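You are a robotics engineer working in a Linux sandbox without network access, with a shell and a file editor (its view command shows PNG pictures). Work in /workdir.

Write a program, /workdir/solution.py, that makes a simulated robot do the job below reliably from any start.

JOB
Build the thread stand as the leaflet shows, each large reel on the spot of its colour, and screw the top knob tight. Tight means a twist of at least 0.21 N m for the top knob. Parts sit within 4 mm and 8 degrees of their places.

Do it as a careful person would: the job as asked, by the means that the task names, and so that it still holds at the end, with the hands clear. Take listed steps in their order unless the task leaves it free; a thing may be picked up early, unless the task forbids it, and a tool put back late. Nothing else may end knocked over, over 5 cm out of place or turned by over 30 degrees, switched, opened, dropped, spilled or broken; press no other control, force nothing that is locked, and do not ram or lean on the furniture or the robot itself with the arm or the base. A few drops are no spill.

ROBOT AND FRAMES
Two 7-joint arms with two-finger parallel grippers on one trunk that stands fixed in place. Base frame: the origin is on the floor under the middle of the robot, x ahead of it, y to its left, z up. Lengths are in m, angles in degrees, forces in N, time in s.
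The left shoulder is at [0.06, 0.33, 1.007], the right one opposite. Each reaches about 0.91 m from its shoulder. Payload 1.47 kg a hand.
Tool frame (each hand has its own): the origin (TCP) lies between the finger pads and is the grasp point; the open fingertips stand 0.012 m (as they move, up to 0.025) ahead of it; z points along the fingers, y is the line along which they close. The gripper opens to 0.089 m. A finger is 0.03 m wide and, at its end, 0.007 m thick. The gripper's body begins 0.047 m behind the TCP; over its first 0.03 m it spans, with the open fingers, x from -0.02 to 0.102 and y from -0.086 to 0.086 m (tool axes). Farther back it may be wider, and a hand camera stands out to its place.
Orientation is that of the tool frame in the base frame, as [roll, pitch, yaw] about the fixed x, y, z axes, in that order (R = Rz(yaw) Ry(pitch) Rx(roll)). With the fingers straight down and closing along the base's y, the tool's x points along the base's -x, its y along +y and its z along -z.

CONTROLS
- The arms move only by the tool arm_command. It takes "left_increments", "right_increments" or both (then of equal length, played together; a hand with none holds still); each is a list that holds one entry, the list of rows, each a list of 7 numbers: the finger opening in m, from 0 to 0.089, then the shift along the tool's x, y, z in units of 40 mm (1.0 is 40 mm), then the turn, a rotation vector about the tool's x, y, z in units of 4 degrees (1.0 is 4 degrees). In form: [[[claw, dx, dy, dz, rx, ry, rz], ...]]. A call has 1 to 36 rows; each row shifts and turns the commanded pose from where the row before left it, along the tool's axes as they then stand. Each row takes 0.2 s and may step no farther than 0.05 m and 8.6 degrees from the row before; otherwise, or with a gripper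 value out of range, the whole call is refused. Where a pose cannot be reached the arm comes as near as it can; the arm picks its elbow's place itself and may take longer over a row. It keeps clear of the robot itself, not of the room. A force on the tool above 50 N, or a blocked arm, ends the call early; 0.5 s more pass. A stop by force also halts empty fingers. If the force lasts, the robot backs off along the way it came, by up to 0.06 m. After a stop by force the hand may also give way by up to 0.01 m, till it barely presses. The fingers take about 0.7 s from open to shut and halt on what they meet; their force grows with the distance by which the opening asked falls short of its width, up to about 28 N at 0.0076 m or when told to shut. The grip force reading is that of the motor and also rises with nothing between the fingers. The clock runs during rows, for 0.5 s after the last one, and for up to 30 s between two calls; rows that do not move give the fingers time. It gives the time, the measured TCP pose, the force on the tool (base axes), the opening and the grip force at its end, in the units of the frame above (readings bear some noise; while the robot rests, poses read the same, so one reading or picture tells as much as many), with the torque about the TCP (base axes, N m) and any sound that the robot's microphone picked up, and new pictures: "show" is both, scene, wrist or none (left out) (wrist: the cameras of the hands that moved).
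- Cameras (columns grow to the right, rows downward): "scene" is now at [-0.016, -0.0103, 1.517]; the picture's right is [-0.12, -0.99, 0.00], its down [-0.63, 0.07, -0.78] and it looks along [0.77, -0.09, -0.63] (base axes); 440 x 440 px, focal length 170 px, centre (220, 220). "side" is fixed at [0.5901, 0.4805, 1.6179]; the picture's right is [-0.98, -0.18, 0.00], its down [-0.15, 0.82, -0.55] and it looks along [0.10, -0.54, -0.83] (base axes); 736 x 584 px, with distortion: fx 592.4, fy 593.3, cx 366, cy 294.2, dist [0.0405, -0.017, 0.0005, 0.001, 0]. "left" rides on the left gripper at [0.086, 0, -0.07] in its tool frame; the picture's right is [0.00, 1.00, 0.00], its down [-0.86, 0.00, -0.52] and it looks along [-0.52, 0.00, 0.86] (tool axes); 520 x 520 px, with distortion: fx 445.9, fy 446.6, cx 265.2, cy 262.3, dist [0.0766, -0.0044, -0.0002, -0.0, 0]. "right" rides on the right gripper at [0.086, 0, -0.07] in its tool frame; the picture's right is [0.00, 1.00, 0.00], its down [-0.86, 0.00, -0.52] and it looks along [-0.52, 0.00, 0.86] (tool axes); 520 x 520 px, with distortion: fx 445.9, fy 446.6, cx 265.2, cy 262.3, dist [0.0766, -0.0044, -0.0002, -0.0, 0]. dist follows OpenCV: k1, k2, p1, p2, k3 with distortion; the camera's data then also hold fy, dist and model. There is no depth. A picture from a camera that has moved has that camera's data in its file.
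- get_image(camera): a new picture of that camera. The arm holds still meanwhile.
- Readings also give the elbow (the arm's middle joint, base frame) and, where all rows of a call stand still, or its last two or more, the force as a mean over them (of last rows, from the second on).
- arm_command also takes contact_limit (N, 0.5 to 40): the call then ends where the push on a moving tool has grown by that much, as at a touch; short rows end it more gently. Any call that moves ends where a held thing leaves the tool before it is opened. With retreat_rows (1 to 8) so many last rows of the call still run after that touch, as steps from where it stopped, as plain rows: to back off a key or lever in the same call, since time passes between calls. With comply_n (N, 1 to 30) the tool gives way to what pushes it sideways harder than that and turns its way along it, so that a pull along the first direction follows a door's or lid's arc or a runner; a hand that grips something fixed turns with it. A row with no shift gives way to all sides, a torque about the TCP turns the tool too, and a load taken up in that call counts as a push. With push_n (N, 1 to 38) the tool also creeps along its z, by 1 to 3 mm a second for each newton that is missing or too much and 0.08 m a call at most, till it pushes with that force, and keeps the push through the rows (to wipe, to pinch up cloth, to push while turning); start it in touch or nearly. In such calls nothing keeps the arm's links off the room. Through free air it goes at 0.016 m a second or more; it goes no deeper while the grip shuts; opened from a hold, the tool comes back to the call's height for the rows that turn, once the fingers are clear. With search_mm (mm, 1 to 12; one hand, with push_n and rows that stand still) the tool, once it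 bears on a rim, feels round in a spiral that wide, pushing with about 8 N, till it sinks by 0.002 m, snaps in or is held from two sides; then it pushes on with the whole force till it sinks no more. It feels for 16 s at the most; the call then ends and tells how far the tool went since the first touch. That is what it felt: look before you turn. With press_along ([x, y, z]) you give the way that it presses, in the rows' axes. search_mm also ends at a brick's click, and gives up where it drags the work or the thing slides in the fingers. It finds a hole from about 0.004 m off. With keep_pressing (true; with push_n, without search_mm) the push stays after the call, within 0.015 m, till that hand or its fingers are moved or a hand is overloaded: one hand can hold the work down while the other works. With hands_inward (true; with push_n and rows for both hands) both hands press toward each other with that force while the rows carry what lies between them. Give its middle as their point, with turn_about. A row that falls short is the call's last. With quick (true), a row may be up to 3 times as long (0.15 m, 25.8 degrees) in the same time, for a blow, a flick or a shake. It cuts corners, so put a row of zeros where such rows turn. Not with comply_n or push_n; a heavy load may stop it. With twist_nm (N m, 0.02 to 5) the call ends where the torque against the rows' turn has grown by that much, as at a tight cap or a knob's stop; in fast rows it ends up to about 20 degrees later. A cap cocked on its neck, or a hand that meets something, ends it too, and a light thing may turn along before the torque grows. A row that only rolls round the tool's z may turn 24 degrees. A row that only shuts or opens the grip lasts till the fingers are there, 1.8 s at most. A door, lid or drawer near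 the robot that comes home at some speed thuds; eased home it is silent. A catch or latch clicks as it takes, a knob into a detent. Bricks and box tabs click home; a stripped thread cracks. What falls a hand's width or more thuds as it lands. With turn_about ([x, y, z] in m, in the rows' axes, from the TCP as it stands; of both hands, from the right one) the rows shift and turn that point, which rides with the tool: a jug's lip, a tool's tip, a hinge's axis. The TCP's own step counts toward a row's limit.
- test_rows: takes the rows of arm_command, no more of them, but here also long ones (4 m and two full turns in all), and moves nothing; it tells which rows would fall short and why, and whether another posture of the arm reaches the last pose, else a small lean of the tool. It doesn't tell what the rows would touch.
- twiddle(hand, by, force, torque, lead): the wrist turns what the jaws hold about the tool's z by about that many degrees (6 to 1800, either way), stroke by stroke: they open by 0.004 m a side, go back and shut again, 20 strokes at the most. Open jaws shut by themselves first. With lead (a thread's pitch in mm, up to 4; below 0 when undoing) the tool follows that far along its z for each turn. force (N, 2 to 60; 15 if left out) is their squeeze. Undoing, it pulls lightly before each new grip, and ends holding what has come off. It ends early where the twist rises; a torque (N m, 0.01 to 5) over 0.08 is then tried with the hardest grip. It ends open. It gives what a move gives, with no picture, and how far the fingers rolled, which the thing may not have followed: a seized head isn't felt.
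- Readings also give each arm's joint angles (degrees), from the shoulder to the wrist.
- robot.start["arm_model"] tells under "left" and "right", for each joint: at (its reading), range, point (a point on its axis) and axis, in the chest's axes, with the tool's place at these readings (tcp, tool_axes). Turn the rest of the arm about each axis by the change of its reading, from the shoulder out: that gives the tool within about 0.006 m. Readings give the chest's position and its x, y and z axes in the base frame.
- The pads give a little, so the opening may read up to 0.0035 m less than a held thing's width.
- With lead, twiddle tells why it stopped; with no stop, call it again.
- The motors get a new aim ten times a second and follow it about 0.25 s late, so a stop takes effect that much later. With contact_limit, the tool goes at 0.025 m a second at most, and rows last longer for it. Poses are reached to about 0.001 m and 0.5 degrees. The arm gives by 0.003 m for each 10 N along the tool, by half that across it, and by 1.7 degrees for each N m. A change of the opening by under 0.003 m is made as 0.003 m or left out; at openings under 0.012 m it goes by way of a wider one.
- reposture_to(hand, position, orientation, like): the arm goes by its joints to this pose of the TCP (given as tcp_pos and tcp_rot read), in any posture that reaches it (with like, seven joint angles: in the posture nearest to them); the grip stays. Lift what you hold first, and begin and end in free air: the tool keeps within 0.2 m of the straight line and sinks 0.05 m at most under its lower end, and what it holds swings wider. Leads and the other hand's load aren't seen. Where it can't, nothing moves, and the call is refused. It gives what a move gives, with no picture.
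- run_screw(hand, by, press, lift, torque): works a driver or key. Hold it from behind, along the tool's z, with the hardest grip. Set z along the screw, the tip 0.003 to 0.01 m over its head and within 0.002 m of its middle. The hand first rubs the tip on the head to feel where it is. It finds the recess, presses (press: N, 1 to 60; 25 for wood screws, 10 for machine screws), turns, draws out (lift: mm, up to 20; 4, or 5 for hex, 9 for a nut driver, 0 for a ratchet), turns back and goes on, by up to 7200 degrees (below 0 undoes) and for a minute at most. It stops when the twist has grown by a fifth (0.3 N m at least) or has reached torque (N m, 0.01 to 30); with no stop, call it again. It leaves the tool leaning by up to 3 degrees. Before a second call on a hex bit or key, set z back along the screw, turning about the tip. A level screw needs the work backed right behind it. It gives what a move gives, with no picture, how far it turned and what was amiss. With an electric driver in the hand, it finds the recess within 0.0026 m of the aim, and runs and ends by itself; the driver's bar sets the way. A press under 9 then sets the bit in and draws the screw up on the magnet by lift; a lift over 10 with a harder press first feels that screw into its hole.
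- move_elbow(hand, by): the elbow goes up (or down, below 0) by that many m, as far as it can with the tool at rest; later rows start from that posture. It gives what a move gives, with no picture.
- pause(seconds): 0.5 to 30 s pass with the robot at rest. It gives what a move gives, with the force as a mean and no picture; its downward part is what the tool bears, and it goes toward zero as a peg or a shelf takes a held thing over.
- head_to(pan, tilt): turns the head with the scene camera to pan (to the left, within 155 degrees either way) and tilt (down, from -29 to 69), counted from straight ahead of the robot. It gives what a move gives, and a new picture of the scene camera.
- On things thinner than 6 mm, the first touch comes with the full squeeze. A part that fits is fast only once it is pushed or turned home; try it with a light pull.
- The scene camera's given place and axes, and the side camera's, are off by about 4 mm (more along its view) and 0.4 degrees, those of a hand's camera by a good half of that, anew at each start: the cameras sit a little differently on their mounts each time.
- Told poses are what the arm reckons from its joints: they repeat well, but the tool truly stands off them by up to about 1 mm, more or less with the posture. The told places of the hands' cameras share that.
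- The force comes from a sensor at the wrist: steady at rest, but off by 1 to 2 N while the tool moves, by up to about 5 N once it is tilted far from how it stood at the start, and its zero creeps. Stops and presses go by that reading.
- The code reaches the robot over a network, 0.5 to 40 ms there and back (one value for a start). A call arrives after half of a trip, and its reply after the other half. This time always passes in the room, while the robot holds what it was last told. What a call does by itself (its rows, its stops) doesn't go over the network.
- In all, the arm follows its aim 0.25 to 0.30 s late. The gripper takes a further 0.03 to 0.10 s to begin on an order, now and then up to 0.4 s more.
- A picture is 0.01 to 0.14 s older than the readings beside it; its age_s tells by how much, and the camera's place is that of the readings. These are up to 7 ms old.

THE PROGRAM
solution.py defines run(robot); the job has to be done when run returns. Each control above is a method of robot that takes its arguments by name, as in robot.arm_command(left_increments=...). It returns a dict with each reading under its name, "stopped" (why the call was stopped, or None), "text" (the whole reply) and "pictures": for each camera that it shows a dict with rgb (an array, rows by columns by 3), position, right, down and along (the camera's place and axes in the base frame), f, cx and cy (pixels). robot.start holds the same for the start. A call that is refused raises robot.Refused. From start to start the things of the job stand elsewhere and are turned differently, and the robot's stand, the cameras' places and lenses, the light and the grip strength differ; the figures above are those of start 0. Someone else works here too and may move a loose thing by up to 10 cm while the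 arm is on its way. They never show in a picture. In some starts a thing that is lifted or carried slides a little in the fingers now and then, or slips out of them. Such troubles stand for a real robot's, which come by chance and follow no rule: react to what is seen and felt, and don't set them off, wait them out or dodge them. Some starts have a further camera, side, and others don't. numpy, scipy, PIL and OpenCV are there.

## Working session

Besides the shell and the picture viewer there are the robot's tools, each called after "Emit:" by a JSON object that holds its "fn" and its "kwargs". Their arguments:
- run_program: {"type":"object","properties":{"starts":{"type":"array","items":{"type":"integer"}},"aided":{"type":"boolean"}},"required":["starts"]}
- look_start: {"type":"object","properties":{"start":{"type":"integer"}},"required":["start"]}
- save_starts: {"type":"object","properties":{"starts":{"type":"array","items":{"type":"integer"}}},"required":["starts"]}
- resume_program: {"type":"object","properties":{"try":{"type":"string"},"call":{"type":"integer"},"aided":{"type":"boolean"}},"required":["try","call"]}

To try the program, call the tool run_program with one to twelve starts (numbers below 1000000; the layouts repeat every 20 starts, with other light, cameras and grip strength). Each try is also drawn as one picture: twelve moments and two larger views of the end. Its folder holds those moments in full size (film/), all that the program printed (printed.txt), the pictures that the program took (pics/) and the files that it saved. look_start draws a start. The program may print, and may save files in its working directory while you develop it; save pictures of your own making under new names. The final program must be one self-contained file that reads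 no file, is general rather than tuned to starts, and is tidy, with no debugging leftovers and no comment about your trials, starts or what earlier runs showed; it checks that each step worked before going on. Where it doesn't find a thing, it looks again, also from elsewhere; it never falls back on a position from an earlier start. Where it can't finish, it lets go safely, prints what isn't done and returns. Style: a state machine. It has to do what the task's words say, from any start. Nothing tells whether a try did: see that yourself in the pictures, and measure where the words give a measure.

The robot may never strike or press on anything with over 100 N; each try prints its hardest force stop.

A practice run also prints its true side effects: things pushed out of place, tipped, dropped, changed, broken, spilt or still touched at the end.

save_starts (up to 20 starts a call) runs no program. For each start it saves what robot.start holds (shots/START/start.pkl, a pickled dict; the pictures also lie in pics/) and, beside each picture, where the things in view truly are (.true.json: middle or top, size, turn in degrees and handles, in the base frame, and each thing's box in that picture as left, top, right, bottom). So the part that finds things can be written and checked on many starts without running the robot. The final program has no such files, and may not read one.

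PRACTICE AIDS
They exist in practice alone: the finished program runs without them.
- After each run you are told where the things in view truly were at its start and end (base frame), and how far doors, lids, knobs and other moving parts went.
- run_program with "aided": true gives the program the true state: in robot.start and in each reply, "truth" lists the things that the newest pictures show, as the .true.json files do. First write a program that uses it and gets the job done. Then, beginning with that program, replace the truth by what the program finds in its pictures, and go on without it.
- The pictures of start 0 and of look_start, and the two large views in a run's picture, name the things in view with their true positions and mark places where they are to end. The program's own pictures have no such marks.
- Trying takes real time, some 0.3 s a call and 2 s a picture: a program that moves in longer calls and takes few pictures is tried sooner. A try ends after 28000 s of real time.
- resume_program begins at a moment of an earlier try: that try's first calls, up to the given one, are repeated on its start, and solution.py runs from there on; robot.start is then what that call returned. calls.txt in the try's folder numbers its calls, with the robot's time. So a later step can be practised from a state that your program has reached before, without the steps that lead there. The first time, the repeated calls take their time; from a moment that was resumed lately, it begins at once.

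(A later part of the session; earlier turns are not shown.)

```bash
cd /workdir; ls; ls src work; cat src/a_shapes.py
```

```text
pics
runs
shots
solution.py
src
start0
work
src:
a_shapes.py
b_vision.py

work:
S.py
a.png
b.png
cam.py
dev.py
e1.py
e2.py
e3.py
e4.py
e5.py
kin0.py
m1.py
m2.py
m3.py
mont.py
side_0.png
side_1.png
t1.py
tim.py
xlib.py
"""Builds the thread stand of the leaflet with two arms.

The hand cameras find each part by fitting its known shape to the edges in a picture.  A planner picks
the arm, the grasp and a low route for it.  Above its peg or the post, the part in the fingers and its
target are measured in one picture, and the part is lowered by touch.  A state machine takes the
leaflet's steps in their order, checks each, and fetches again what was moved or has slipped.
"""
import itertools
from dataclasses import dataclass, field

import cv2
import numpy as np
from scipy.spatial.transform import Rotation

MM = 1e-3
UP = np.array([0.0, 0.0, 1.0])


# ---------------------------------------------------------------- geometry

def turn(axis, degrees):
    """Rotation matrix about the x, y or z axis."""
    c, s = np.cos(np.radians(degrees)), np.sin(np.radians(degrees))
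    return np.array({'x': [[1, 0, 0], [0, c, -s], [0, s, c]],
                     'y': [[c, 0, s], [0, 1, 0], [-s, 0, c]],
                     'z': [[c, -s, 0], [s, c, 0], [0, 0, 1]]}[axis], float)


def unit(v):
    v = np.asarray(v, float)
    return v / np.maximum(np.linalg.norm(v, axis=-1, keepdims=True), 1e-12)


def length(v):
    return float(np.linalg.norm(v))


def polar(radius, degrees):
    a = np.radians(degrees)
    return np.stack([radius * np.cos(a), radius * np.sin(a)], -1)


def bearing(v):
    return float(np.degrees(np.arctan2(v[1], v[0])))


def wrap(degrees, period=360.0):
    return (degrees + period / 2) % period - period / 2


def angle_between(a, b):
    return float(np.degrees(np.arccos(np.clip(unit(a) @ unit(b), -1, 1))))


def swing(a, b):
    """The least rotation that takes direction a to direction b."""
    return Rotation.from_rotvec(unit(np.cross(a, b)) * angle_between(a, b), degrees=True).as_matrix()


@dataclass
class Pose:
    p: np.ndarray
    R: np.ndarray = field(default_factory=lambda: np.eye(3))

    def __matmul__(self, other):
        return Pose(self.p + self.R @ other.p, self.R @ other.R)

    def inverse(self):
        return Pose(-self.R.T @ self.p, self.R.T)

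    def carry(self, points):
        return np.asarray(points, float) @ self.R.T + self.p

    def shifted(self, by):
        return Pose(self.p + by, self.R)

    @property
    def axis(self):
        return self.R[:, 2]

    @property
    def yaw(self):
        return bearing(self.R[:, 0])


# ---------------------------------------------------------------- the kit

COLOURS = {
    'felt': (95, 103, 122), 'white': (250, 243, 225), 'walnut': (110, 65, 35), 'wood': (220, 165, 110),
    'post': (185, 125, 75), 'birch': (240, 210, 160), 'steel': (235, 235, 235), 'brass': (240, 195, 85),
    'velvet': (160, 40, 42), 'cream': (245, 235, 212), 'finger': (45, 42, 38),
    'red': (225, 78, 72), 'yellow': (238, 208, 75), 'green': (92, 165, 80), 'blue': (92, 118, 200),
    'black': (88, 80, 76),
}
MATERIALS = list(COLOURS)
PALETTE = np.array(list(COLOURS.values()), float)
SPOT_COLOURS = ('red', 'yellow', 'green', 'blue', 'black')

BASE_RADIUS, BASE_TOP, BASE_PEG_TOP = 104 * MM, 24 * MM, 60 * MM
POST_HALF, POST_TOP, STUD_TOP = 6 * MM, 172 * MM, 186 * MM
TIER_TOP, TIER_PEG_TOP = 16 * MM, 46 * MM
SPOTS = {colour: polar(78 * MM, 180 + 72 * i) for i, colour in enumerate(SPOT_COLOURS)}
TIER_PEGS = [polar(48.5 * MM, 90 * i) for i in range(4)]


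def turned(profile, material, at=(0.0, 0.0)):
    """Solids (x, y, z0, z1, r0, r1, is_box, material) from a profile of (z, radius) in mm."""
    return [(*at, z0 * MM, z1 * MM, r0 * MM, r1 * MM, 0, MATERIALS.index(material))
            for (z0, r0), (z1, r1) in zip(profile, profile[1:])]


def block(z0, z1, half_x, half_y, material, at=(0.0, 0.0)):
    """A box as a solid; its two radii are its half widths."""
    return [(*at, z0, z1, half_x, half_y, 1, MATERIALS.index(material))]


def peg(foot, top, at):
    foot, top = foot / MM, top / MM
    return turned([(foot, 3), (top - 4, 3), (top, 1.4)], 'birch', at)


def label(z, inner, outer, material, at=(0.0, 0.0)):
    return [(*at, z, inner, outer, MATERIALS.index(material))]


class Shape:
    """Convex solids along z, less a through bore, with flat rings of paint on their top faces."""

    def __init__(self, solids, bore=0.0, square_bore=False, paint=(), height=0.0, grip=0.0, tell=()):
        self.solids = np.array(solids, float)
        self.bore, self.square_bore, self.paint = bore, square_bore, list(paint)
        self.top = self.solids[:, 3].max()
        self.height = height or self.top
        self.radius = (np.hypot(*self.solids[:, :2].T) + self.solids[:, 4:6].max(1)).max()
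        self.grip = grip or 2 * self.radius
        self.tell = [MATERIALS.index(m) for m in tell]
        self.middle = UP * (self.top + self.solids[:, 2].min()) / 2
        self.bound = np.hypot(self.radius * (1 + 0.42 * self.solids[:, 6].max()), self.top - self.middle[2])
        self.rims = self._rims()

    def _rims(self):
        """Outlines (x, y, z, radius, is_square) that do not depend on the point of view."""
        rims = [(x, y, z, r, box) for x, y, z0, z1, r0, r1, box, _ in self.solids for z, r in ((z0, r0), (z1, r1))]
        rims += [(x, y, z, r, 0) for x, y, z, inner, outer, _ in self.paint for r in (inner, outer) if r]
        if self.bore:
            rims += [(0, 0, z, self.bore, self.square_bore) for z in (0, self.height)]
        return np.unique(np.round(rims, 6), axis=0)

    def outline(self, eye, step):
        """Points and tangents along all edges as seen from eye, the hidden ones included."""
        points, tangents = [], []

        def line(a, b):
            n = max(1, int(length(b - a) / step))
            points.append(a + (b - a) * ((np.arange(n) + 0.5) / n)[:, None])
            tangents.append(np.tile(unit(b - a), (n, 1)))

        corners = np.array([(1, 1), (-1, 1), (-1, -1), (1, -1), (1, 1)])
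        for x, y, z, r, square in self.rims:
            if square:
                for a, b in zip(corners, corners[1:]):
                    line(np.r_[(x, y) + r * a, z], np.r_[(x, y) + r * b, z])
            else:
                a = np.linspace(0, 360, int(np.clip(2 * np.pi * r / step, 10, 160)), endpoint=False)
                points.append(np.c_[(x, y) + polar(r, a), np.full(len(a), z)])
                tangents.append(np.c_[polar(1, a + 90), np.zeros(len(a))])
        for x, y, z0, z1, r0, r1, box, _ in self.solids:
            if box:
                for a in corners[:4]:
                    line(np.r_[(x, y) + r0 * a, z0], np.r_[(x, y) + r0 * a, z1])
                continue
            toward = eye[:2] - (x, y)
            graze = (r0 + (r1 - r0) * (eye[2] - z0) / (z1 - z0)) / max(length(toward), 1e-9)
            if abs(graze) < 1:
                for side in (-1, 1):
                    a = bearing(toward) + side * np.degrees(np.arccos(graze))
                    line(np.r_[(x, y) + polar(r0, a), z0], np.r_[(x, y) + polar(r1, a), z1])
        return np.concatenate(points), np.concatenate(tangents)

    @staticmethod
    def _passage(solids, eye, rays):
        """Where the rays enter and leave the side walls of each solid."""
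        x, y, z0, z1, r0, r1, box = solids.T[:7, :, None]
        ox, oy, (dx, dy, dz) = eye[0] - x, eye[1] - y, rays.T
        slope = (r1 - r0) / (z1 - z0)
        radius = r0 + slope * (eye[2] - z0)
        a = dx * dx + dy * dy - (slope * dz) ** 2 + 1e-15
        b = ox * dx + oy * dy - slope * dz * radius
        root = b * b - a * (ox * ox + oy * oy - radius * radius)
        half = np.sqrt(np.maximum(root, 0))
        enter, leave = (-b - half) / a, (-b + half) / a
        enter = np.where((a < 0) & (slope * dz < 0), -np.inf, np.where(root < 0, np.inf, enter))
        leave = np.where((a < 0) & (slope * dz > 0), np.inf, leave)
        if box.any():
            dx, dy = dx + 1e-12, dy + 1e-12
            span_x, span_y = r0 / np.abs(dx), r1 / np.abs(dy)
            enter = np.where(box, np.maximum(-ox / dx - span_x, -oy / dy - span_y), enter)
            leave = np.where(box, np.minimum(-ox / dx + span_x, -oy / dy + span_y), leave)
        return enter, leave

    def cast(self, eye, rays):
        """Depth, material and surface normal of what each ray meets first, and whether that is in the bore."""
        wall, leave = self._passage(self.solids, eye, rays)
        faces = (self.solids[:, 2:4].T[:, :, None] - eye[2]) / (rays[:, 2] + 1e-12)
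        enter, leave = np.maximum(wall, faces.min(0)), np.minimum(leave, faces.max(0))
        in_bore = np.zeros(enter.shape, bool)
        if self.bore:
            bore = np.array([[0, 0, 0, 1, self.bore, self.bore, self.square_bore]], float)
            bore_in, bore_out = self._passage(bore, eye, rays)
            in_bore = (enter > bore_in) & (enter < bore_out)
            enter = np.where(in_bore, bore_out, enter)
        enter = np.where((enter < leave) & (enter > 0), enter, np.inf)
        first = enter.argmin(0), np.arange(len(rays))
        depth, solid, in_bore = enter[first], self.solids[first[0]], in_bore[first]
        hit = eye + rays * np.minimum(depth, 9)[:, None]
        flat = ~in_bore & (depth > wall[first])
        lean = np.where(in_bore | (solid[:, 6] > 0), 0, (solid[:, 4] - solid[:, 5]) / (solid[:, 3] - solid[:, 2]))
        normal = unit(np.c_[unit(hit[:, :2] - solid[:, :2]) * np.where(in_bore, -1, 1)[:, None], lean])
        normal[flat] = -np.sign(rays[flat, 2:]) * UP
        material = solid[:, 7].astype(int)
        for x, y, z, inner, outer, paint in self.paint:
            r = np.hypot(hit[:, 0] - x, hit[:, 1] - y)
            material[flat & (np.abs(hit[:, 2] - z) < 1e-5) & (r > inner) & (r < outer)] = paint
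        return depth, material, normal, in_bore


def reel_shape(radius, height, material):
    solids = (turned([(0, radius), (2.7, radius)], 'birch')
              + turned([(2.7, radius - 1), (height - 2.7, radius - 1)], material)
              + turned([(height - 2.7, radius), (height, radius)], 'birch'))
    return Shape(solids, 4.8 * MM, paint=label(height * MM, 5.6 * MM, (radius - 2.5) * MM, material), tell=[material])


SHAPES = {colour: reel_shape(18, 50, colour) for colour in SPOT_COLOURS}
SHAPES['small'] = reel_shape(14.2, 34, 'cream')
SHAPES['column'] = Shape(
    turned([(0, 15.2), (8, 15.2), (10, 13.5), (16, 15), (59, 15), (65, 13.5), (67, 15.2), (75, 15.2)], 'post'),
    9.4 * MM, tell=['post'])
SHAPES['tier'] = Shape(
    turned([(0, 65.5), (16, 65.5)], 'wood') + turned([(16, 17), (38, 17)], 'wood')
    + [s for at in TIER_PEGS for s in peg(TIER_TOP, TIER_PEG_TOP, at)],
    6.7 * MM, square_bore=True, height=38 * MM, grip=34 * MM, tell=['wood'])
SHAPES['cushion'] = Shape(
    turned([(0, 26), (10, 27)], 'wood')
    + turned([(10, 26), (17, 27), (23, 26.5), (29, 24), (34, 18.5)], 'velvet')
    + turned([(34, 14), (36, 14)], 'wood'), 9.4 * MM, tell=['velvet'])
SHAPES['knob'] = Shape(turned([(0, 11), (3, 13.8), (17, 13.8), (21, 11)], 'brass'), height=22 * MM, tell=['brass'])
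SHAPES['base'] = Shape(
    turned([(0, 104), (22.5, 104), (24, 102.5)], 'walnut')
    + [s for at in SPOTS.values() for s in peg(BASE_TOP, BASE_PEG_TOP, at)]
    + block(BASE_TOP, POST_TOP, POST_HALF, POST_HALF, 'post')
    + turned([(172, 3), (185.2, 3), (186, 2.2)], 'steel'),
    paint=label(BASE_TOP, 0, 102.5 * MM, 'white')
    + [ring for colour, at in SPOTS.items() for ring in label(BASE_TOP, 0, 22.5 * MM, colour, at)],
    tell=['white'])


@dataclass(eq=False)
class Thing:
    """A part, where it was last seen, and the seat on the stand that it has taken, if any."""
    kind: str
    pose: Pose
    seat: object = None

    @property
    def shape(self):
        return SHAPES[self.kind]

    @property
    def middle(self):
        return self.pose.carry(self.shape.middle)

    @property
    def tilt(self):
        return angle_between(self.pose.axis, UP)
```

```bash
cd /workdir; cat src/b_vision.py; cat work/dev.py; cat work/t1.py
```

```text
# ---------------------------------------------------------------- seeing

def fingertip(gap):
    """How far the fingertips stand ahead of the TCP at this opening."""
    return 25 * MM - 44 * MM * (1 - np.sqrt(1 - ((gap / 2 - 12 * MM) / (44 * MM)) ** 2))


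def finger_shape(gap):
    """Both fingers, a little larger than life, as they hide things from the hand's camera."""
    tip, solids = fingertip(gap), []
    for side in (-1, 1):
        solids += block(tip - 70 * MM, tip + 3 * MM, 18.5 * MM, 10 * MM, 'finger', (0, side * (gap / 2 + 7.5 * MM)))
        solids += block(tip - 70 * MM, tip - 33 * MM, 17 * MM, 14 * MM, 'finger', (0, side * (gap / 2 + 22 * MM)))
    return Shape(solids)


@dataclass
class Edges:
    """The edge points of a shape that a picture should show."""
    points: np.ndarray
    normals: np.ndarray
    change: np.ndarray
    weight: np.ndarray
    bare: np.ndarray


@dataclass
class Fit:
    """A pose, the share of its visible edges that the picture bears out, and how much of it is in view."""
    pose: Pose
    score: float = 0.0
    support: int = 0
    in_view: float = 0.0


class View:
    """One picture of a hand's camera, with the pose of that hand."""

    def __init__(self, picture, tool, gap):
        self.tool, self.fingers = tool, finger_shape(gap)
        self.eye = np.array(picture['position'], float)
        u, _, vt = np.linalg.svd(np.array([picture['right'], picture['down'], picture['along']], float))
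        self.axes = u @ vt
        self.focal = np.array([picture['f'], picture.get('fy', picture['f'])], float)
        self.centre = np.array([picture['cx'], picture['cy']], float)
        self.k1, self.k2 = picture.get('dist', (0.0, 0.0))[:2]
        self.image = cv2.GaussianBlur(np.asarray(picture['rgb'], np.float32), (0, 0), 0.7)
        self.size = np.array(self.image.shape[1::-1])
        self.slopes = np.dstack([cv2.Sobel(self.image, cv2.CV_32F, dx, 1 - dx, scale=1 / 8) for dx in (1, 0)])

    def project(self, points):
        q = (np.asarray(points, float) - self.eye) @ self.axes.T
        n = q[..., :2] / np.maximum(q[..., 2:], 1e-3)
        r2 = np.minimum((n * n).sum(-1, keepdims=True), 2)
        return n * (1 + self.k1 * r2 + self.k2 * r2 * r2) * self.focal + self.centre

    def rays(self, pixels):
        n = seen = (np.asarray(pixels, float) - self.centre) / self.focal
        for _ in range(4):
            r2 = np.minimum((n * n).sum(-1, keepdims=True), 2)
            n = seen / (1 + self.k1 * r2 + self.k2 * r2 * r2)
        return unit(np.concatenate([n, np.ones_like(n[..., :1])], -1) @ self.axes)

    def on_plane(self, pixels, z):
        rays = self.rays(pixels)
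        return self.eye + rays * (z - self.eye[2]) / np.minimum(rays[..., 2:], -0.2)

    def inside(self, pixels, border=3):
        return ((pixels > border) & (pixels < self.size - 1 - border)).all(-1)

    def scale(self, point):
        """Metres to the pixel at this point."""
        return length(point - self.eye) / self.focal[0]

    @staticmethod
    def sample(image, pixels):
        grid = np.asarray(pixels, np.float32).reshape(len(pixels), -1, 2)
        return cv2.remap(image, grid, None, cv2.INTER_LINEAR).reshape(*pixels.shape[:-1], -1)

    def render(self, pixels, things):
        """Depth, material and rough colour at these pixels, and the index of the thing there (-1 for none)."""
        rays = self.rays(pixels)
        depth, owner = np.full(len(rays), np.inf), np.full(len(rays), -1)
        material, light = np.zeros(len(rays), int), np.ones(len(rays))
        for i, (shape, pose) in enumerate([(t.shape, t.pose) for t in things] + [(self.fingers, self.tool)]):
            toward = pose.carry(shape.middle) - self.eye
            near = np.flatnonzero(toward @ toward - (rays @ toward) ** 2 < shape.bound ** 2)
            if len(near):
                d, m, normal, in_bore = shape.cast((self.eye - pose.p) @ pose.R, rays[near] @ pose.R)
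                front = d < depth[near]
                at = near[front]
                depth[at], material[at], owner[at] = d[front], m[front], i
                light[at] = (np.clip(0.55 + 0.45 * normal @ pose.R[2], 0.35, 1) * np.where(in_bore, 0.6, 1))[front]
        return depth, material, PALETTE[material] * light[:, None], owner

    def edges(self, thing, others, spacing):
        """The edges of thing that are not hidden, and their share of those that it would show alone."""
        pose, scale = thing.pose, self.scale(thing.middle)
        points, tangents = thing.shape.outline((self.eye - pose.p) @ pose.R, spacing * scale)
        world = pose.carry(points)
        pixels = self.project(world)
        along = unit(self.project(pose.carry(points + 1e-4 * tangents)) - pixels)
        normals, distance = along[:, ::-1] * (1, -1), np.linalg.norm(world - self.eye, axis=1)

        def shown(which, things):
            probes = np.concatenate([pixels[which] + side * normals[which] for side in (-0.7, 0.7)])
            depth, material, colour, owner = (a.reshape(2, len(which), *a.shape[1:]) for a in self.render(probes, things))
            own = (owner == 0) & (np.abs(depth - distance[which]) < 9 * scale + 2 * MM)
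            clear = (depth > distance[which] - 2 * scale - 0.5 * MM).any(0) & (own | (depth > distance[which])).all(0)
            change = colour[1] - colour[0]
            keep = own.any(0) & clear & (np.linalg.norm(change, axis=1) > 35)
            return which[keep], change[keep], (owner < 0).any(0)[keep]

        alone = shown(np.arange(len(points)), [thing])[0]
        which, change, bare = shown(alone[self.inside(pixels[alone])], [thing, *others])
        weight = np.clip(np.linalg.norm(change, axis=1) / 120, 0.3, 1)
        return Edges(points[which], normals[which], unit(change), weight, bare), len(which) / max(len(alone), 1)

    def strength(self, edges, pixels):
        """How steeply the colour changes across each edge in the way expected, at several pixels for each."""
        slopes = np.concatenate([self.sample(self.slopes[..., k:k + 3].copy(), pixels) for k in (0, 3)], -1)
        across = slopes[..., :3] * edges.normals[:, None, :1] + slopes[..., 3:] * edges.normals[:, None, 1:]
        along = slopes[..., 3:] * edges.normals[:, None, :1] - slopes[..., :3] * edges.normals[:, None, 1:]
        signed = (across * edges.change[:, None]).sum(-1)
        signed = np.maximum(signed, 0.5 * np.linalg.norm(across, axis=-1) * edges.bare[:, None])
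        return np.maximum(signed - 0.7 * np.linalg.norm(along, axis=-1), 0)

    def slide(self, thing, others, reach):
        """The pose of thing after the sideways shift within reach that suits the picture best."""
        edges, _ = self.edges(thing, others, 7)
        if len(edges.points) < 8:
            return thing.pose
        radius = reach / self.scale(thing.middle)
        steps = np.arange(-np.ceil(radius / 1.5), np.ceil(radius / 1.5) + 1) * 1.5
        shifts = np.stack(np.meshgrid(steps, steps), -1).reshape(-1, 2)
        shifts = shifts[np.linalg.norm(shifts, axis=1) <= radius + 1]
        world = thing.pose.carry(edges.points)
        anchor = np.median(world, axis=0)
        moves = self.on_plane(self.project(anchor) + shifts, anchor[2]) - anchor
        pixels = self.project(world)
        flow = np.stack([self.project(world + MM * d) - pixels for d in np.eye(3)[:2]], 1) / MM
        strength = self.strength(edges, pixels[:, None] + moves[:, :2] @ flow)
        merit = edges.weight @ (strength / (strength + 8)) * (1 - 0.1 * np.linalg.norm(shifts, axis=1) / (radius + 1))
        return thing.pose.shifted(moves[merit.argmax()])

    def offsets(self, edges, pose, window):
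        """How far, in pixels, the nearest strong edge lies from each point, and its strength."""
        steps = np.arange(-window - 0.5, window + 0.6, 0.5)
        pixels = self.project(pose.carry(edges.points))
        strength = self.strength(edges, pixels[:, None] + steps[:, None] * edges.normals[:, None])
        before, here, after = strength[:, :-2], strength[:, 1:-1], strength[:, 2:]
        peaks = np.where((here >= before) & (here > after), here, 0)
        best = np.arange(len(pixels)), (np.sqrt(peaks) / (1 + (steps[1:-1] / window) ** 2)).argmax(1)
        bend = np.maximum(2 * here[best] - before[best] - after[best], 1e-6)
        return steps[1:-1][best[1]] + np.clip(0.25 * (after[best] - before[best]) / bend, -0.5, 0.5), peaks[best]

    def fit(self, thing, others, reach, leeway, windows=(4, 2.5, 1.5)):
        """Fits thing to the picture; leeway says how far it may be off in height (m), tilt and yaw (degrees)."""
        height, tilt, yaw = leeway
        prior = 1 / np.array([0.02, 0.02, height, *np.radians([tilt, tilt, yaw])]) ** 2
        trial = Thing(thing.kind, self.slide(thing, others, reach) if reach else thing.pose)
        moved, pivot = np.zeros(6), UP * thing.shape.height
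        for window in windows:
            edges, in_view = self.edges(trial, others, 4)
            if len(edges.points) < 12:
                return Fit(thing.pose)
            offset, strength = self.offsets(edges, trial.pose, window)
            world, centre = trial.pose.carry(edges.points), trial.pose.carry(pivot)
            pixels = self.project(world)
            push = np.stack([((self.project(world + 1e-5 * d) - pixels) * edges.normals).sum(1) for d in np.eye(3)], 1) / 1e-5
            jacobian = np.c_[push, np.cross(world - centre, push)]
            step = np.zeros(6)
            for spread in np.linspace(window / 2, window / 4, 4):
                weight = edges.weight * strength / (strength + 8) / (1 + ((offset - jacobian @ step) / spread) ** 2) ** 2
                step = np.linalg.solve(jacobian.T * weight @ jacobian + np.diag(prior), jacobian.T * weight @ offset - prior * moved)
            moved += step
            R = Rotation.from_rotvec(step[3:]).as_matrix() @ trial.pose.R
            trial.pose = Pose(centre + step[:3] - R @ pivot, R)
        good = (strength > 3) & (np.abs(offset - jacobian @ step) < 0.9 + 0.15 * MM / self.scale(centre))
        return Fit(trial.pose, float(edges.weight @ good / edges.weight.sum()), int(good.sum()), in_view)
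import sys, glob, pickle, time, types
src = ''.join(open(f).read() for f in sorted(glob.glob('/workdir/src/*.py')))
open('/workdir/work/S.py', 'w').write(src)
sys.path.insert(0, '/workdir/work')
from S import *
def loadv(f):
    d = pickle.load(open(f, 'rb')); r = d['read']; P = d['pic']
    h = min(('left', 'right'), key=lambda h: length(np.array(r[h + '_tcp_pos']) - P['position']))
    v = View(P, Pose(np.array(r[h + '_tcp_pos']), Rotation.from_euler('xyz', r[h + '_tcp_rot'], degrees=True).as_matrix()), r[h + '_finger_gap'])
    v.rgb = P['rgb']
    return v
Z0 = 0.7487
def truth():
    L = [('red', .625, .205), ('yellow', .71, .13), ('green', .625, .13), ('blue', .71, .28), ('black', .71, .205), ('column', .765, -.37), ('tier', .73, -.255), ('cushion', .685, -.385), ('knob', .625, .28), ('base', .8, -.05)] + [('small', .605, -.205 - .06 * i) for i in range(4)]
    return [Thing(k, Pose(np.array([x, y, Z0]))) for k, x, y in L]
def draw(v, things, others=(), k=2, crop=None):
    rgb = getattr(v, 'rgb', None); rgb = v.image.astype(np.uint8) if rgb is None else rgb
    im = cv2.resize(np.ascontiguousarray(rgb[:, :, ::-1]), None, fx=k, fy=k, interpolation=cv2.INTER_CUBIC)
    for t in things:
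        e, _ = v.edges(t, [o for o in list(things) + list(others) if o is not t], 4)
        if not len(e.points): continue
        off, st = v.offsets(e, t.pose, 1.5)
        for p, o, s in zip(v.project(t.pose.carry(e.points)), off, st):
            cv2.circle(im, tuple(np.round(((p + .5) * k - .5) * 16).astype(int)), 16, (0, 255, 0) if s > 3 and abs(o) < 1.1 else (255, 0, 255), -1, cv2.LINE_AA, 4)
    if crop is not None:
        c, r = crop; c = np.clip(np.round(c * k).astype(int), r * k, 520 * k - r * k); im = im[c[1] - r * k:c[1] + r * k, c[0] - r * k:c[0] + r * k]
    return im
def sheet(ims, cols, name='/workdir/work/a.png', size=None):
    if size: ims = [cv2.resize(i, (size, size), interpolation=cv2.INTER_AREA) for i in ims]
    ims = list(ims)
    while len(ims) % cols: ims.append(np.zeros_like(ims[0]))
    cv2.imwrite(name, np.vstack([np.hstack(ims[i:i + cols]) for i in range(0, len(ims), cols)]))
from dev import *
ims=[]
for f in ('runs/007_start3/nl.pkl','runs/007_start2/nr.pkl','runs/007_start4/sb.pkl'):
    v=loadv(f); T=truth(); out=[]
    for t in T:
        if not v.inside(v.project(t.middle)): continue
        t0=time.time(); r=v.fit(t,[o for o in T if o is not t],0.008,(0.004,0.5,5))
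        print(t.kind,np.round((r.pose.p-t.pose.p)*1000,1),round(r.pose.yaw,1),'score %.2f n %d view %.2f  %.0f ms'%(r.score,r.support,r.in_view,1000*(time.time()-t0)))
        t.pose=r.pose
    ims.append(draw(v,T))
sheet(ims,3,size=680)
```

```bash
cd /workdir; python3 work/t1.py; cat work/xlib.py; cat work/e4.py
```

```text
red [ 1.2 -2.5 -4.6] 0.0 score 0.90 n 155 view 1.00  28 ms
yellow [ 1.5 -2.9 -4.1] -0.0 score 0.79 n 168 view 1.00  29 ms
green [ 1.4 -2.2 -0.6] -0.0 score 0.90 n 94 view 1.00  24 ms
blue [ 2.1 -2.  -5.1] -0.0 score 0.82 n 181 view 1.00  29 ms
black [ 2.  -2.7 -5.2] 0.0 score 0.90 n 210 view 1.00  30 ms
knob [ 1.5 -2.3 -2.6] -0.0 score 0.76 n 59 view 1.00  20 ms
column [ 3.2 -3.  -4.2] 0.0 score 0.90 n 166 view 1.00  28 ms
tier [ 2.3 -2.6 -2.7] 0.5 score 0.63 n 264 view 1.00  46 ms
cushion [ 2.5 -2.9 -0.3] 0.0 score 0.70 n 170 view 1.00  31 ms
small [0. 0. 0.] 0.0 score 0.00 n 0 view 0.00  3 ms
small [ 1.9 -1.  -6.8] -0.0 score 0.82 n 137 view 1.00  27 ms
small [ 1.7 -2.1 -6.4] -0.0 score 0.90 n 150 view 1.00  28 ms
small [ 1.8 -2.7 -3.9] -0.0 score 0.91 n 118 view 1.00  26 ms
yellow [-0.   1.4 -2.3] 0.0 score 0.77 n 121 view 0.99  25 ms
green [0. 0. 0.] 0.0 score 0.00 n 0 view 0.00  3 ms
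tier [ 1.5  3.4 -0.8] -0.0 score 0.63 n 92 view 0.89  30 ms
base [  1.9   2.5 -11.3] 0.3 score 0.87 n 765 view 1.00  61 ms
small [ 2.1  2.2 -0.5] -0.0 score 0.69 n 79 view 1.00  23 ms
small [ 2.6  2.8 -0. ] -0.0 score 0.66 n 12 view 1.00  21 ms
import numpy as np, cv2, pickle
from scipy.spatial.transform import Rotation as Rot

def rot(yaw, tilt, flip=True):
    """tool pointing down, tilted outward by tilt toward heading yaw; flip: camera on the outer/top side"""
    R = Rot.from_euler('z', yaw, degrees=True).as_matrix() @ Rot.from_euler('y', -tilt, degrees=True).as_matrix()
    return R @ (np.diag([1., -1, -1]) if flip else np.diag([-1., 1, -1]))

class X:
    def __init__(s, robot):
        s.r = robot; s.last = robot.start; s.n = 0
        s.gap = {h: 0.089 for h in ('left', 'right')}
        s.log = []
    def pose(s, h):
        return np.array(s.last[h + '_tcp_pos']), Rot.from_euler('xyz', s.last[h + '_tcp_rot'], degrees=True).as_matrix()
    def rows(s, p0, R0, p1, R1, gap, step=0.03, ang=7):
        rv = Rot.from_matrix(R0.T @ R1).as_rotvec(degrees=True)
        n = int(max(1, np.ceil(np.linalg.norm(p1 - p0) / step), np.ceil(np.linalg.norm(rv) / ang)))
        out = []; R = R0; dR = Rot.from_rotvec(rv / n, degrees=True).as_matrix()
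        for i in range(n):
            out.append([float(gap)] + list(map(float, R.T @ (p1 - p0) / n / 0.04)) + list(map(float, rv / n / 4)))
            R = R @ dR
        return out
    def cmd(s, h, rows, **k):
        s.last = s.r.arm_command(**{h + '_increments': [rows]}, **k)
        return s.last
    def move(s, h, p=None, R=None, gap=None, step=0.03, ang=7, **k):
        p0, R0 = s.pose(h)
        p = p0 if p is None else np.array(p, float); R = R0 if R is None else R
        if gap is not None: s.gap[h] = gap
        rows = s.rows(p0, R0, p, R, s.gap[h], step, ang)
        for i in range(0, len(rows), 36):
            s.cmd(h, rows[i:i + 36], **k)
            if s.last['stopped']: break
        p1, R1 = s.pose(h)
        print('move', h, 't', s.last['t'], np.round(p, 4), 'err mm', np.round((p1 - p) * 1000, 1), 'deg', round(np.degrees(Rot.from_matrix(R.T @ R1).magnitude()), 2),
              'F', s.last[h + '_ft_force'], 'T', s.last[h + '_ft_torque'], 'gap', s.last[h + '_finger_gap'], s.last[h + '_grip_force'], 'q', s.last[h + '_joint angles'], s.last['stopped'])
        return s.last
    def pic(s, h, name):
        r = s.r.get_image(camera=h)
        P = r['pictures'][h]
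        pickle.dump({'pic': P, 'read': {k: v for k, v in r.items() if k != 'pictures'}}, open(name + '.pkl', 'wb'))
        return P
    def view(s, h, target, dist, yaw, tilt, name, flip=True):
        R = rot(yaw, tilt, flip)
        along = R @ np.array([-0.5167, 0, 0.8562])
        c = np.array(target) - dist * along
        s.move(h, c - R @ np.array([0.086, 0, -0.07]), R)
        return s.pic(h, name)

class Y(X):
    """keeps the commanded pose"""
    def __init__(s, robot):
        X.__init__(s, robot); s.aim = {h: X.pose(s, h) for h in ('left', 'right')}
    def sync(s, h): s.aim[h] = X.pose(s, h)
    def pic(s, h, name):
        P = s.r.get_image(camera=h)['pictures'][h]
        pickle.dump({'pic': P, 'read': {k: v for k, v in s.last.items() if k != 'pictures'}}, open(name + '.pkl', 'wb'))
    def move(s, h, p=None, R=None, gap=None, step=0.03, ang=7, still=0, quiet=False, **k):
        p0, R0 = s.aim[h]
        p = p0 if p is None else np.array(p, float); R = R0 if R is None else R
        if gap is not None: s.gap[h] = gap
        rows = s.rows(p0, R0, p, R, s.gap[h], step, ang) + [[float(s.gap[h])] + [0] * 6] * still
        s.aim[h] = (p, R)
        for i in range(0, len(rows), 36):
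            s.cmd(h, rows[i:i + 36], **k)
            if s.last['stopped']: break
        if s.last['stopped'] or 'push_n' in k: s.sync(h)
        p1, R1 = s.pose(h)
        if not quiet or s.last['stopped']:
            print(' ', h[0], s.last['t'], np.round(p1, 4), 'err', np.round((p1 - p) * 1000, 1), round(np.degrees(Rot.from_matrix(R.T @ R1).magnitude()), 2),
              'F', s.last[h + '_ft_force'], 'gap', s.last[h + '_finger_gap'], s.last[h + '_grip_force'], 'q', np.round(s.last[h + '_joint angles']).astype(int), s.last['stopped'],
              [l for l in s.last['text'].split('\n') if not l.startswith(('t:', 'left', 'right', 'chest', 'head'))])
        return s.last
Z = 0.749
def gpose(xy, ztop, depth, yaw, tilt):
    t = np.radians(tilt); u = 0.010 * np.sin(t)
    v = min((0.0245 - u * np.sin(t)) / np.cos(t), (0.015 + u * np.cos(t)) / max(np.sin(t), 1e-6))
    d = np.array([np.cos(np.radians(yaw)), np.sin(np.radians(yaw))])
    return np.r_[np.array(xy) - u * d, ztop - depth + v], rot(yaw, tilt)
up = np.array([0, 0, 1.])
def pick(x, h, name, xy, H, w, depth, yaw, tilt, safe):
    print('pick', name)
    p, R = gpose(xy, Z + H, depth, yaw, tilt)
    x.move(h, np.r_[x.aim[h][0][:2], max(safe, x.aim[h][0][2])], quiet=True)
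    x.move(h, np.r_[p[:2], safe], R, gap=w + 0.016, quiet=True)
    x.move(h, p + 0.04 * up, quiet=True)
    x.pic(h, name + '_pre')
    x.move(h, p, step=0.01, contact_limit=5)
    x.move(h, gap=0.0, still=2)
    x.move(h, p + 0.02 * up, step=0.01)
    x.pic(h, name + '_held')
def place(x, h, name, xy, zseat, ztip, H, w, depth, yaw, tilt, safe, search=False):
    print('place', name)
    p, R = gpose(xy, Z + zseat + H, depth, yaw, tilt)
    x.move(h, np.r_[x.aim[h][0][:2], safe], quiet=True)
    x.move(h, np.r_[p[:2], safe], R, quiet=True)
    x.move(h, p + (ztip - zseat + 0.006) * up)
    x.pic(h, name + '_hover')
    r = x.move(h, p - 0.004 * up, step=0.005, contact_limit=4)
    if x.pose(h)[0][2] > p[2] + 0.005:
        x.pic(h, name + '_stuck')
        x.move(h, still=2, push_n=8, search_mm=4, press_along=list(map(float, R.T @ -up)))
        r = x.move(h, np.r_[x.aim[h][0][:2], p[2] - 0.004], step=0.005, contact_limit=4)
    print('   above seat', x.pose(h)[0][2] - p[2])
    x.move(h, gap=w + 0.012, still=1)
    x.pic(h, name + '_free')
    x.move(h, np.r_[x.aim[h][0][:2], safe] , quiet=True)
def run(robot):
    x = Y(robot)
    for h in ('left', 'right'):
        y = 0.3 if h == 'left' else -0.3
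        x.last = robot.reposture_to(hand=h, position=[0.55, y, 1.05], orientation=list(Rot.from_matrix(rot(0, 30)).as_euler('xyz', degrees=True)), like=[0, 0, 0, 100, 0, 50, 0])
        x.sync(h)
    B = np.array([0.665, -0.04])
    p, R = gpose([0.8, -0.05], Z + 0.125, 0.025, 0, 50)
    x.move('right', p + [-0.06, 0, 0.12], R, gap=0.04, quiet=True)
    x.move('right', p + [-0.06, 0, 0.0], quiet=True)
    x.move('right', p, step=0.01)
    x.move('right', gap=0, still=2)
    x.move('right', p + 0.004 * up, still=2)
    p2, R = gpose(B, Z + 0.125, 0.025, 0, 50)
    x.move('right', p2 + 0.004 * up, step=0.01)
    x.move('right', p2, still=2)
    x.move('right', gap=0.04, still=1)
    x.move('right', p2 + [-0.06, 0, 0.0], quiet=True)
    x.move('right', p2 + [-0.06, 0, 0.15], quiet=True)
    x.view('right', np.r_[B, 0.77], 0.36, 20, 31, 'base_top')
    peg = lambda a, r: B + r * np.array([np.cos(np.radians(a)), np.sin(np.radians(a))])
    pick(x, 'right', 'green', [0.625, 0.13], 0.05, 0.036, 0.025, 20, 47, 1.03)
    place(x, 'right', 'green', peg(-36, 0.078), 0.022, 0.06, 0.05, 0.036, 0.025, 60, 47, 1.03)
    x.move('right', [0.55, -0.3, 1.05], rot(0, 30), quiet=True)
    for n, xy, y0, a, y1, tilt in (('red', [0.625, 0.205], -10, 180, -30, 47), ('yellow', [0.71, 0.13], -10, 252, 0, 47), ('blue', [0.71, 0.28], 0, 36, -65, 30), ('black', [0.71, 0.205], -10, 108, -40, 47)):
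        pick(x, 'left', n, xy, 0.05, 0.036, 0.025, y0, tilt, 1.03 if n != 'yellow' else 1.0)
        place(x, 'left', n, peg(a, 0.078), 0.022, 0.06, 0.05, 0.036, 0.025, y1, tilt, 1.0)
    x.move('left', [0.55, 0.3, 1.05], rot(0, 30), quiet=True)
    pick(x, 'right', 'column', [0.765, -0.37], 0.075, 0.03, 0.022, 0, 47, 1.0)
    place(x, 'right', 'column', B, 0.022, 0.186, 0.075, 0.03, 0.022, 25, 47, 1.04)
    pick(x, 'right', 'tier', [0.73, -0.255], 0.038, 0.034, 0.018, 15, 47, 1.0)
    place(x, 'right', 'tier', B, 0.097, 0.186, 0.038, 0.034, 0.018, 15, 47, 1.02)
    x.view('right', np.r_[B, 0.86], 0.25, 20, 31, 'tier_on')
    for i, (a, y1) in enumerate(((0, 85), (90, 0), (270, 45), (180, 10))):
        pick(x, 'right', 'small%d' % i, [0.605, -0.205 - 0.06 * i], 0.034, 0.028, 0.02, 0, 35, 1.0)
        place(x, 'right', 'small%d' % i, peg(a, 0.0485), 0.113, 0.143, 0.034, 0.028, 0.02, y1, 35, 1.0)
    pick(x, 'right', 'cushion', [0.685, -0.385], 0.036, 0.054, 0.030, 0, 47, 1.0)
    place(x, 'right', 'cushion', B, 0.135, 0.186, 0.036, 0.054, 0.030, 0, 47, 1.0)
    x.view('right', np.r_[B, 0.9], 0.22, 20, 31, 'cushion_on')
    x.move('right', [0.55, -0.3, 1.05], rot(0, 30), quiet=True)
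    pick(x, 'left', 'knob0', [0.625, 0.28], 0.022, 0.028, 0.019, 0, 0, 0.9)
    place(x, 'left', 'knob0', [0.585, 0.12], 0.0, 0.01, 0.022, 0.028, 0.019, 60, 0, 0.84)
    x.move('left', [0.55, 0.3, 1.05], rot(0, 30), quiet=True)
    x.move('right', [0.55, -0.1, 1.05], rot(0, 30), quiet=True)
```

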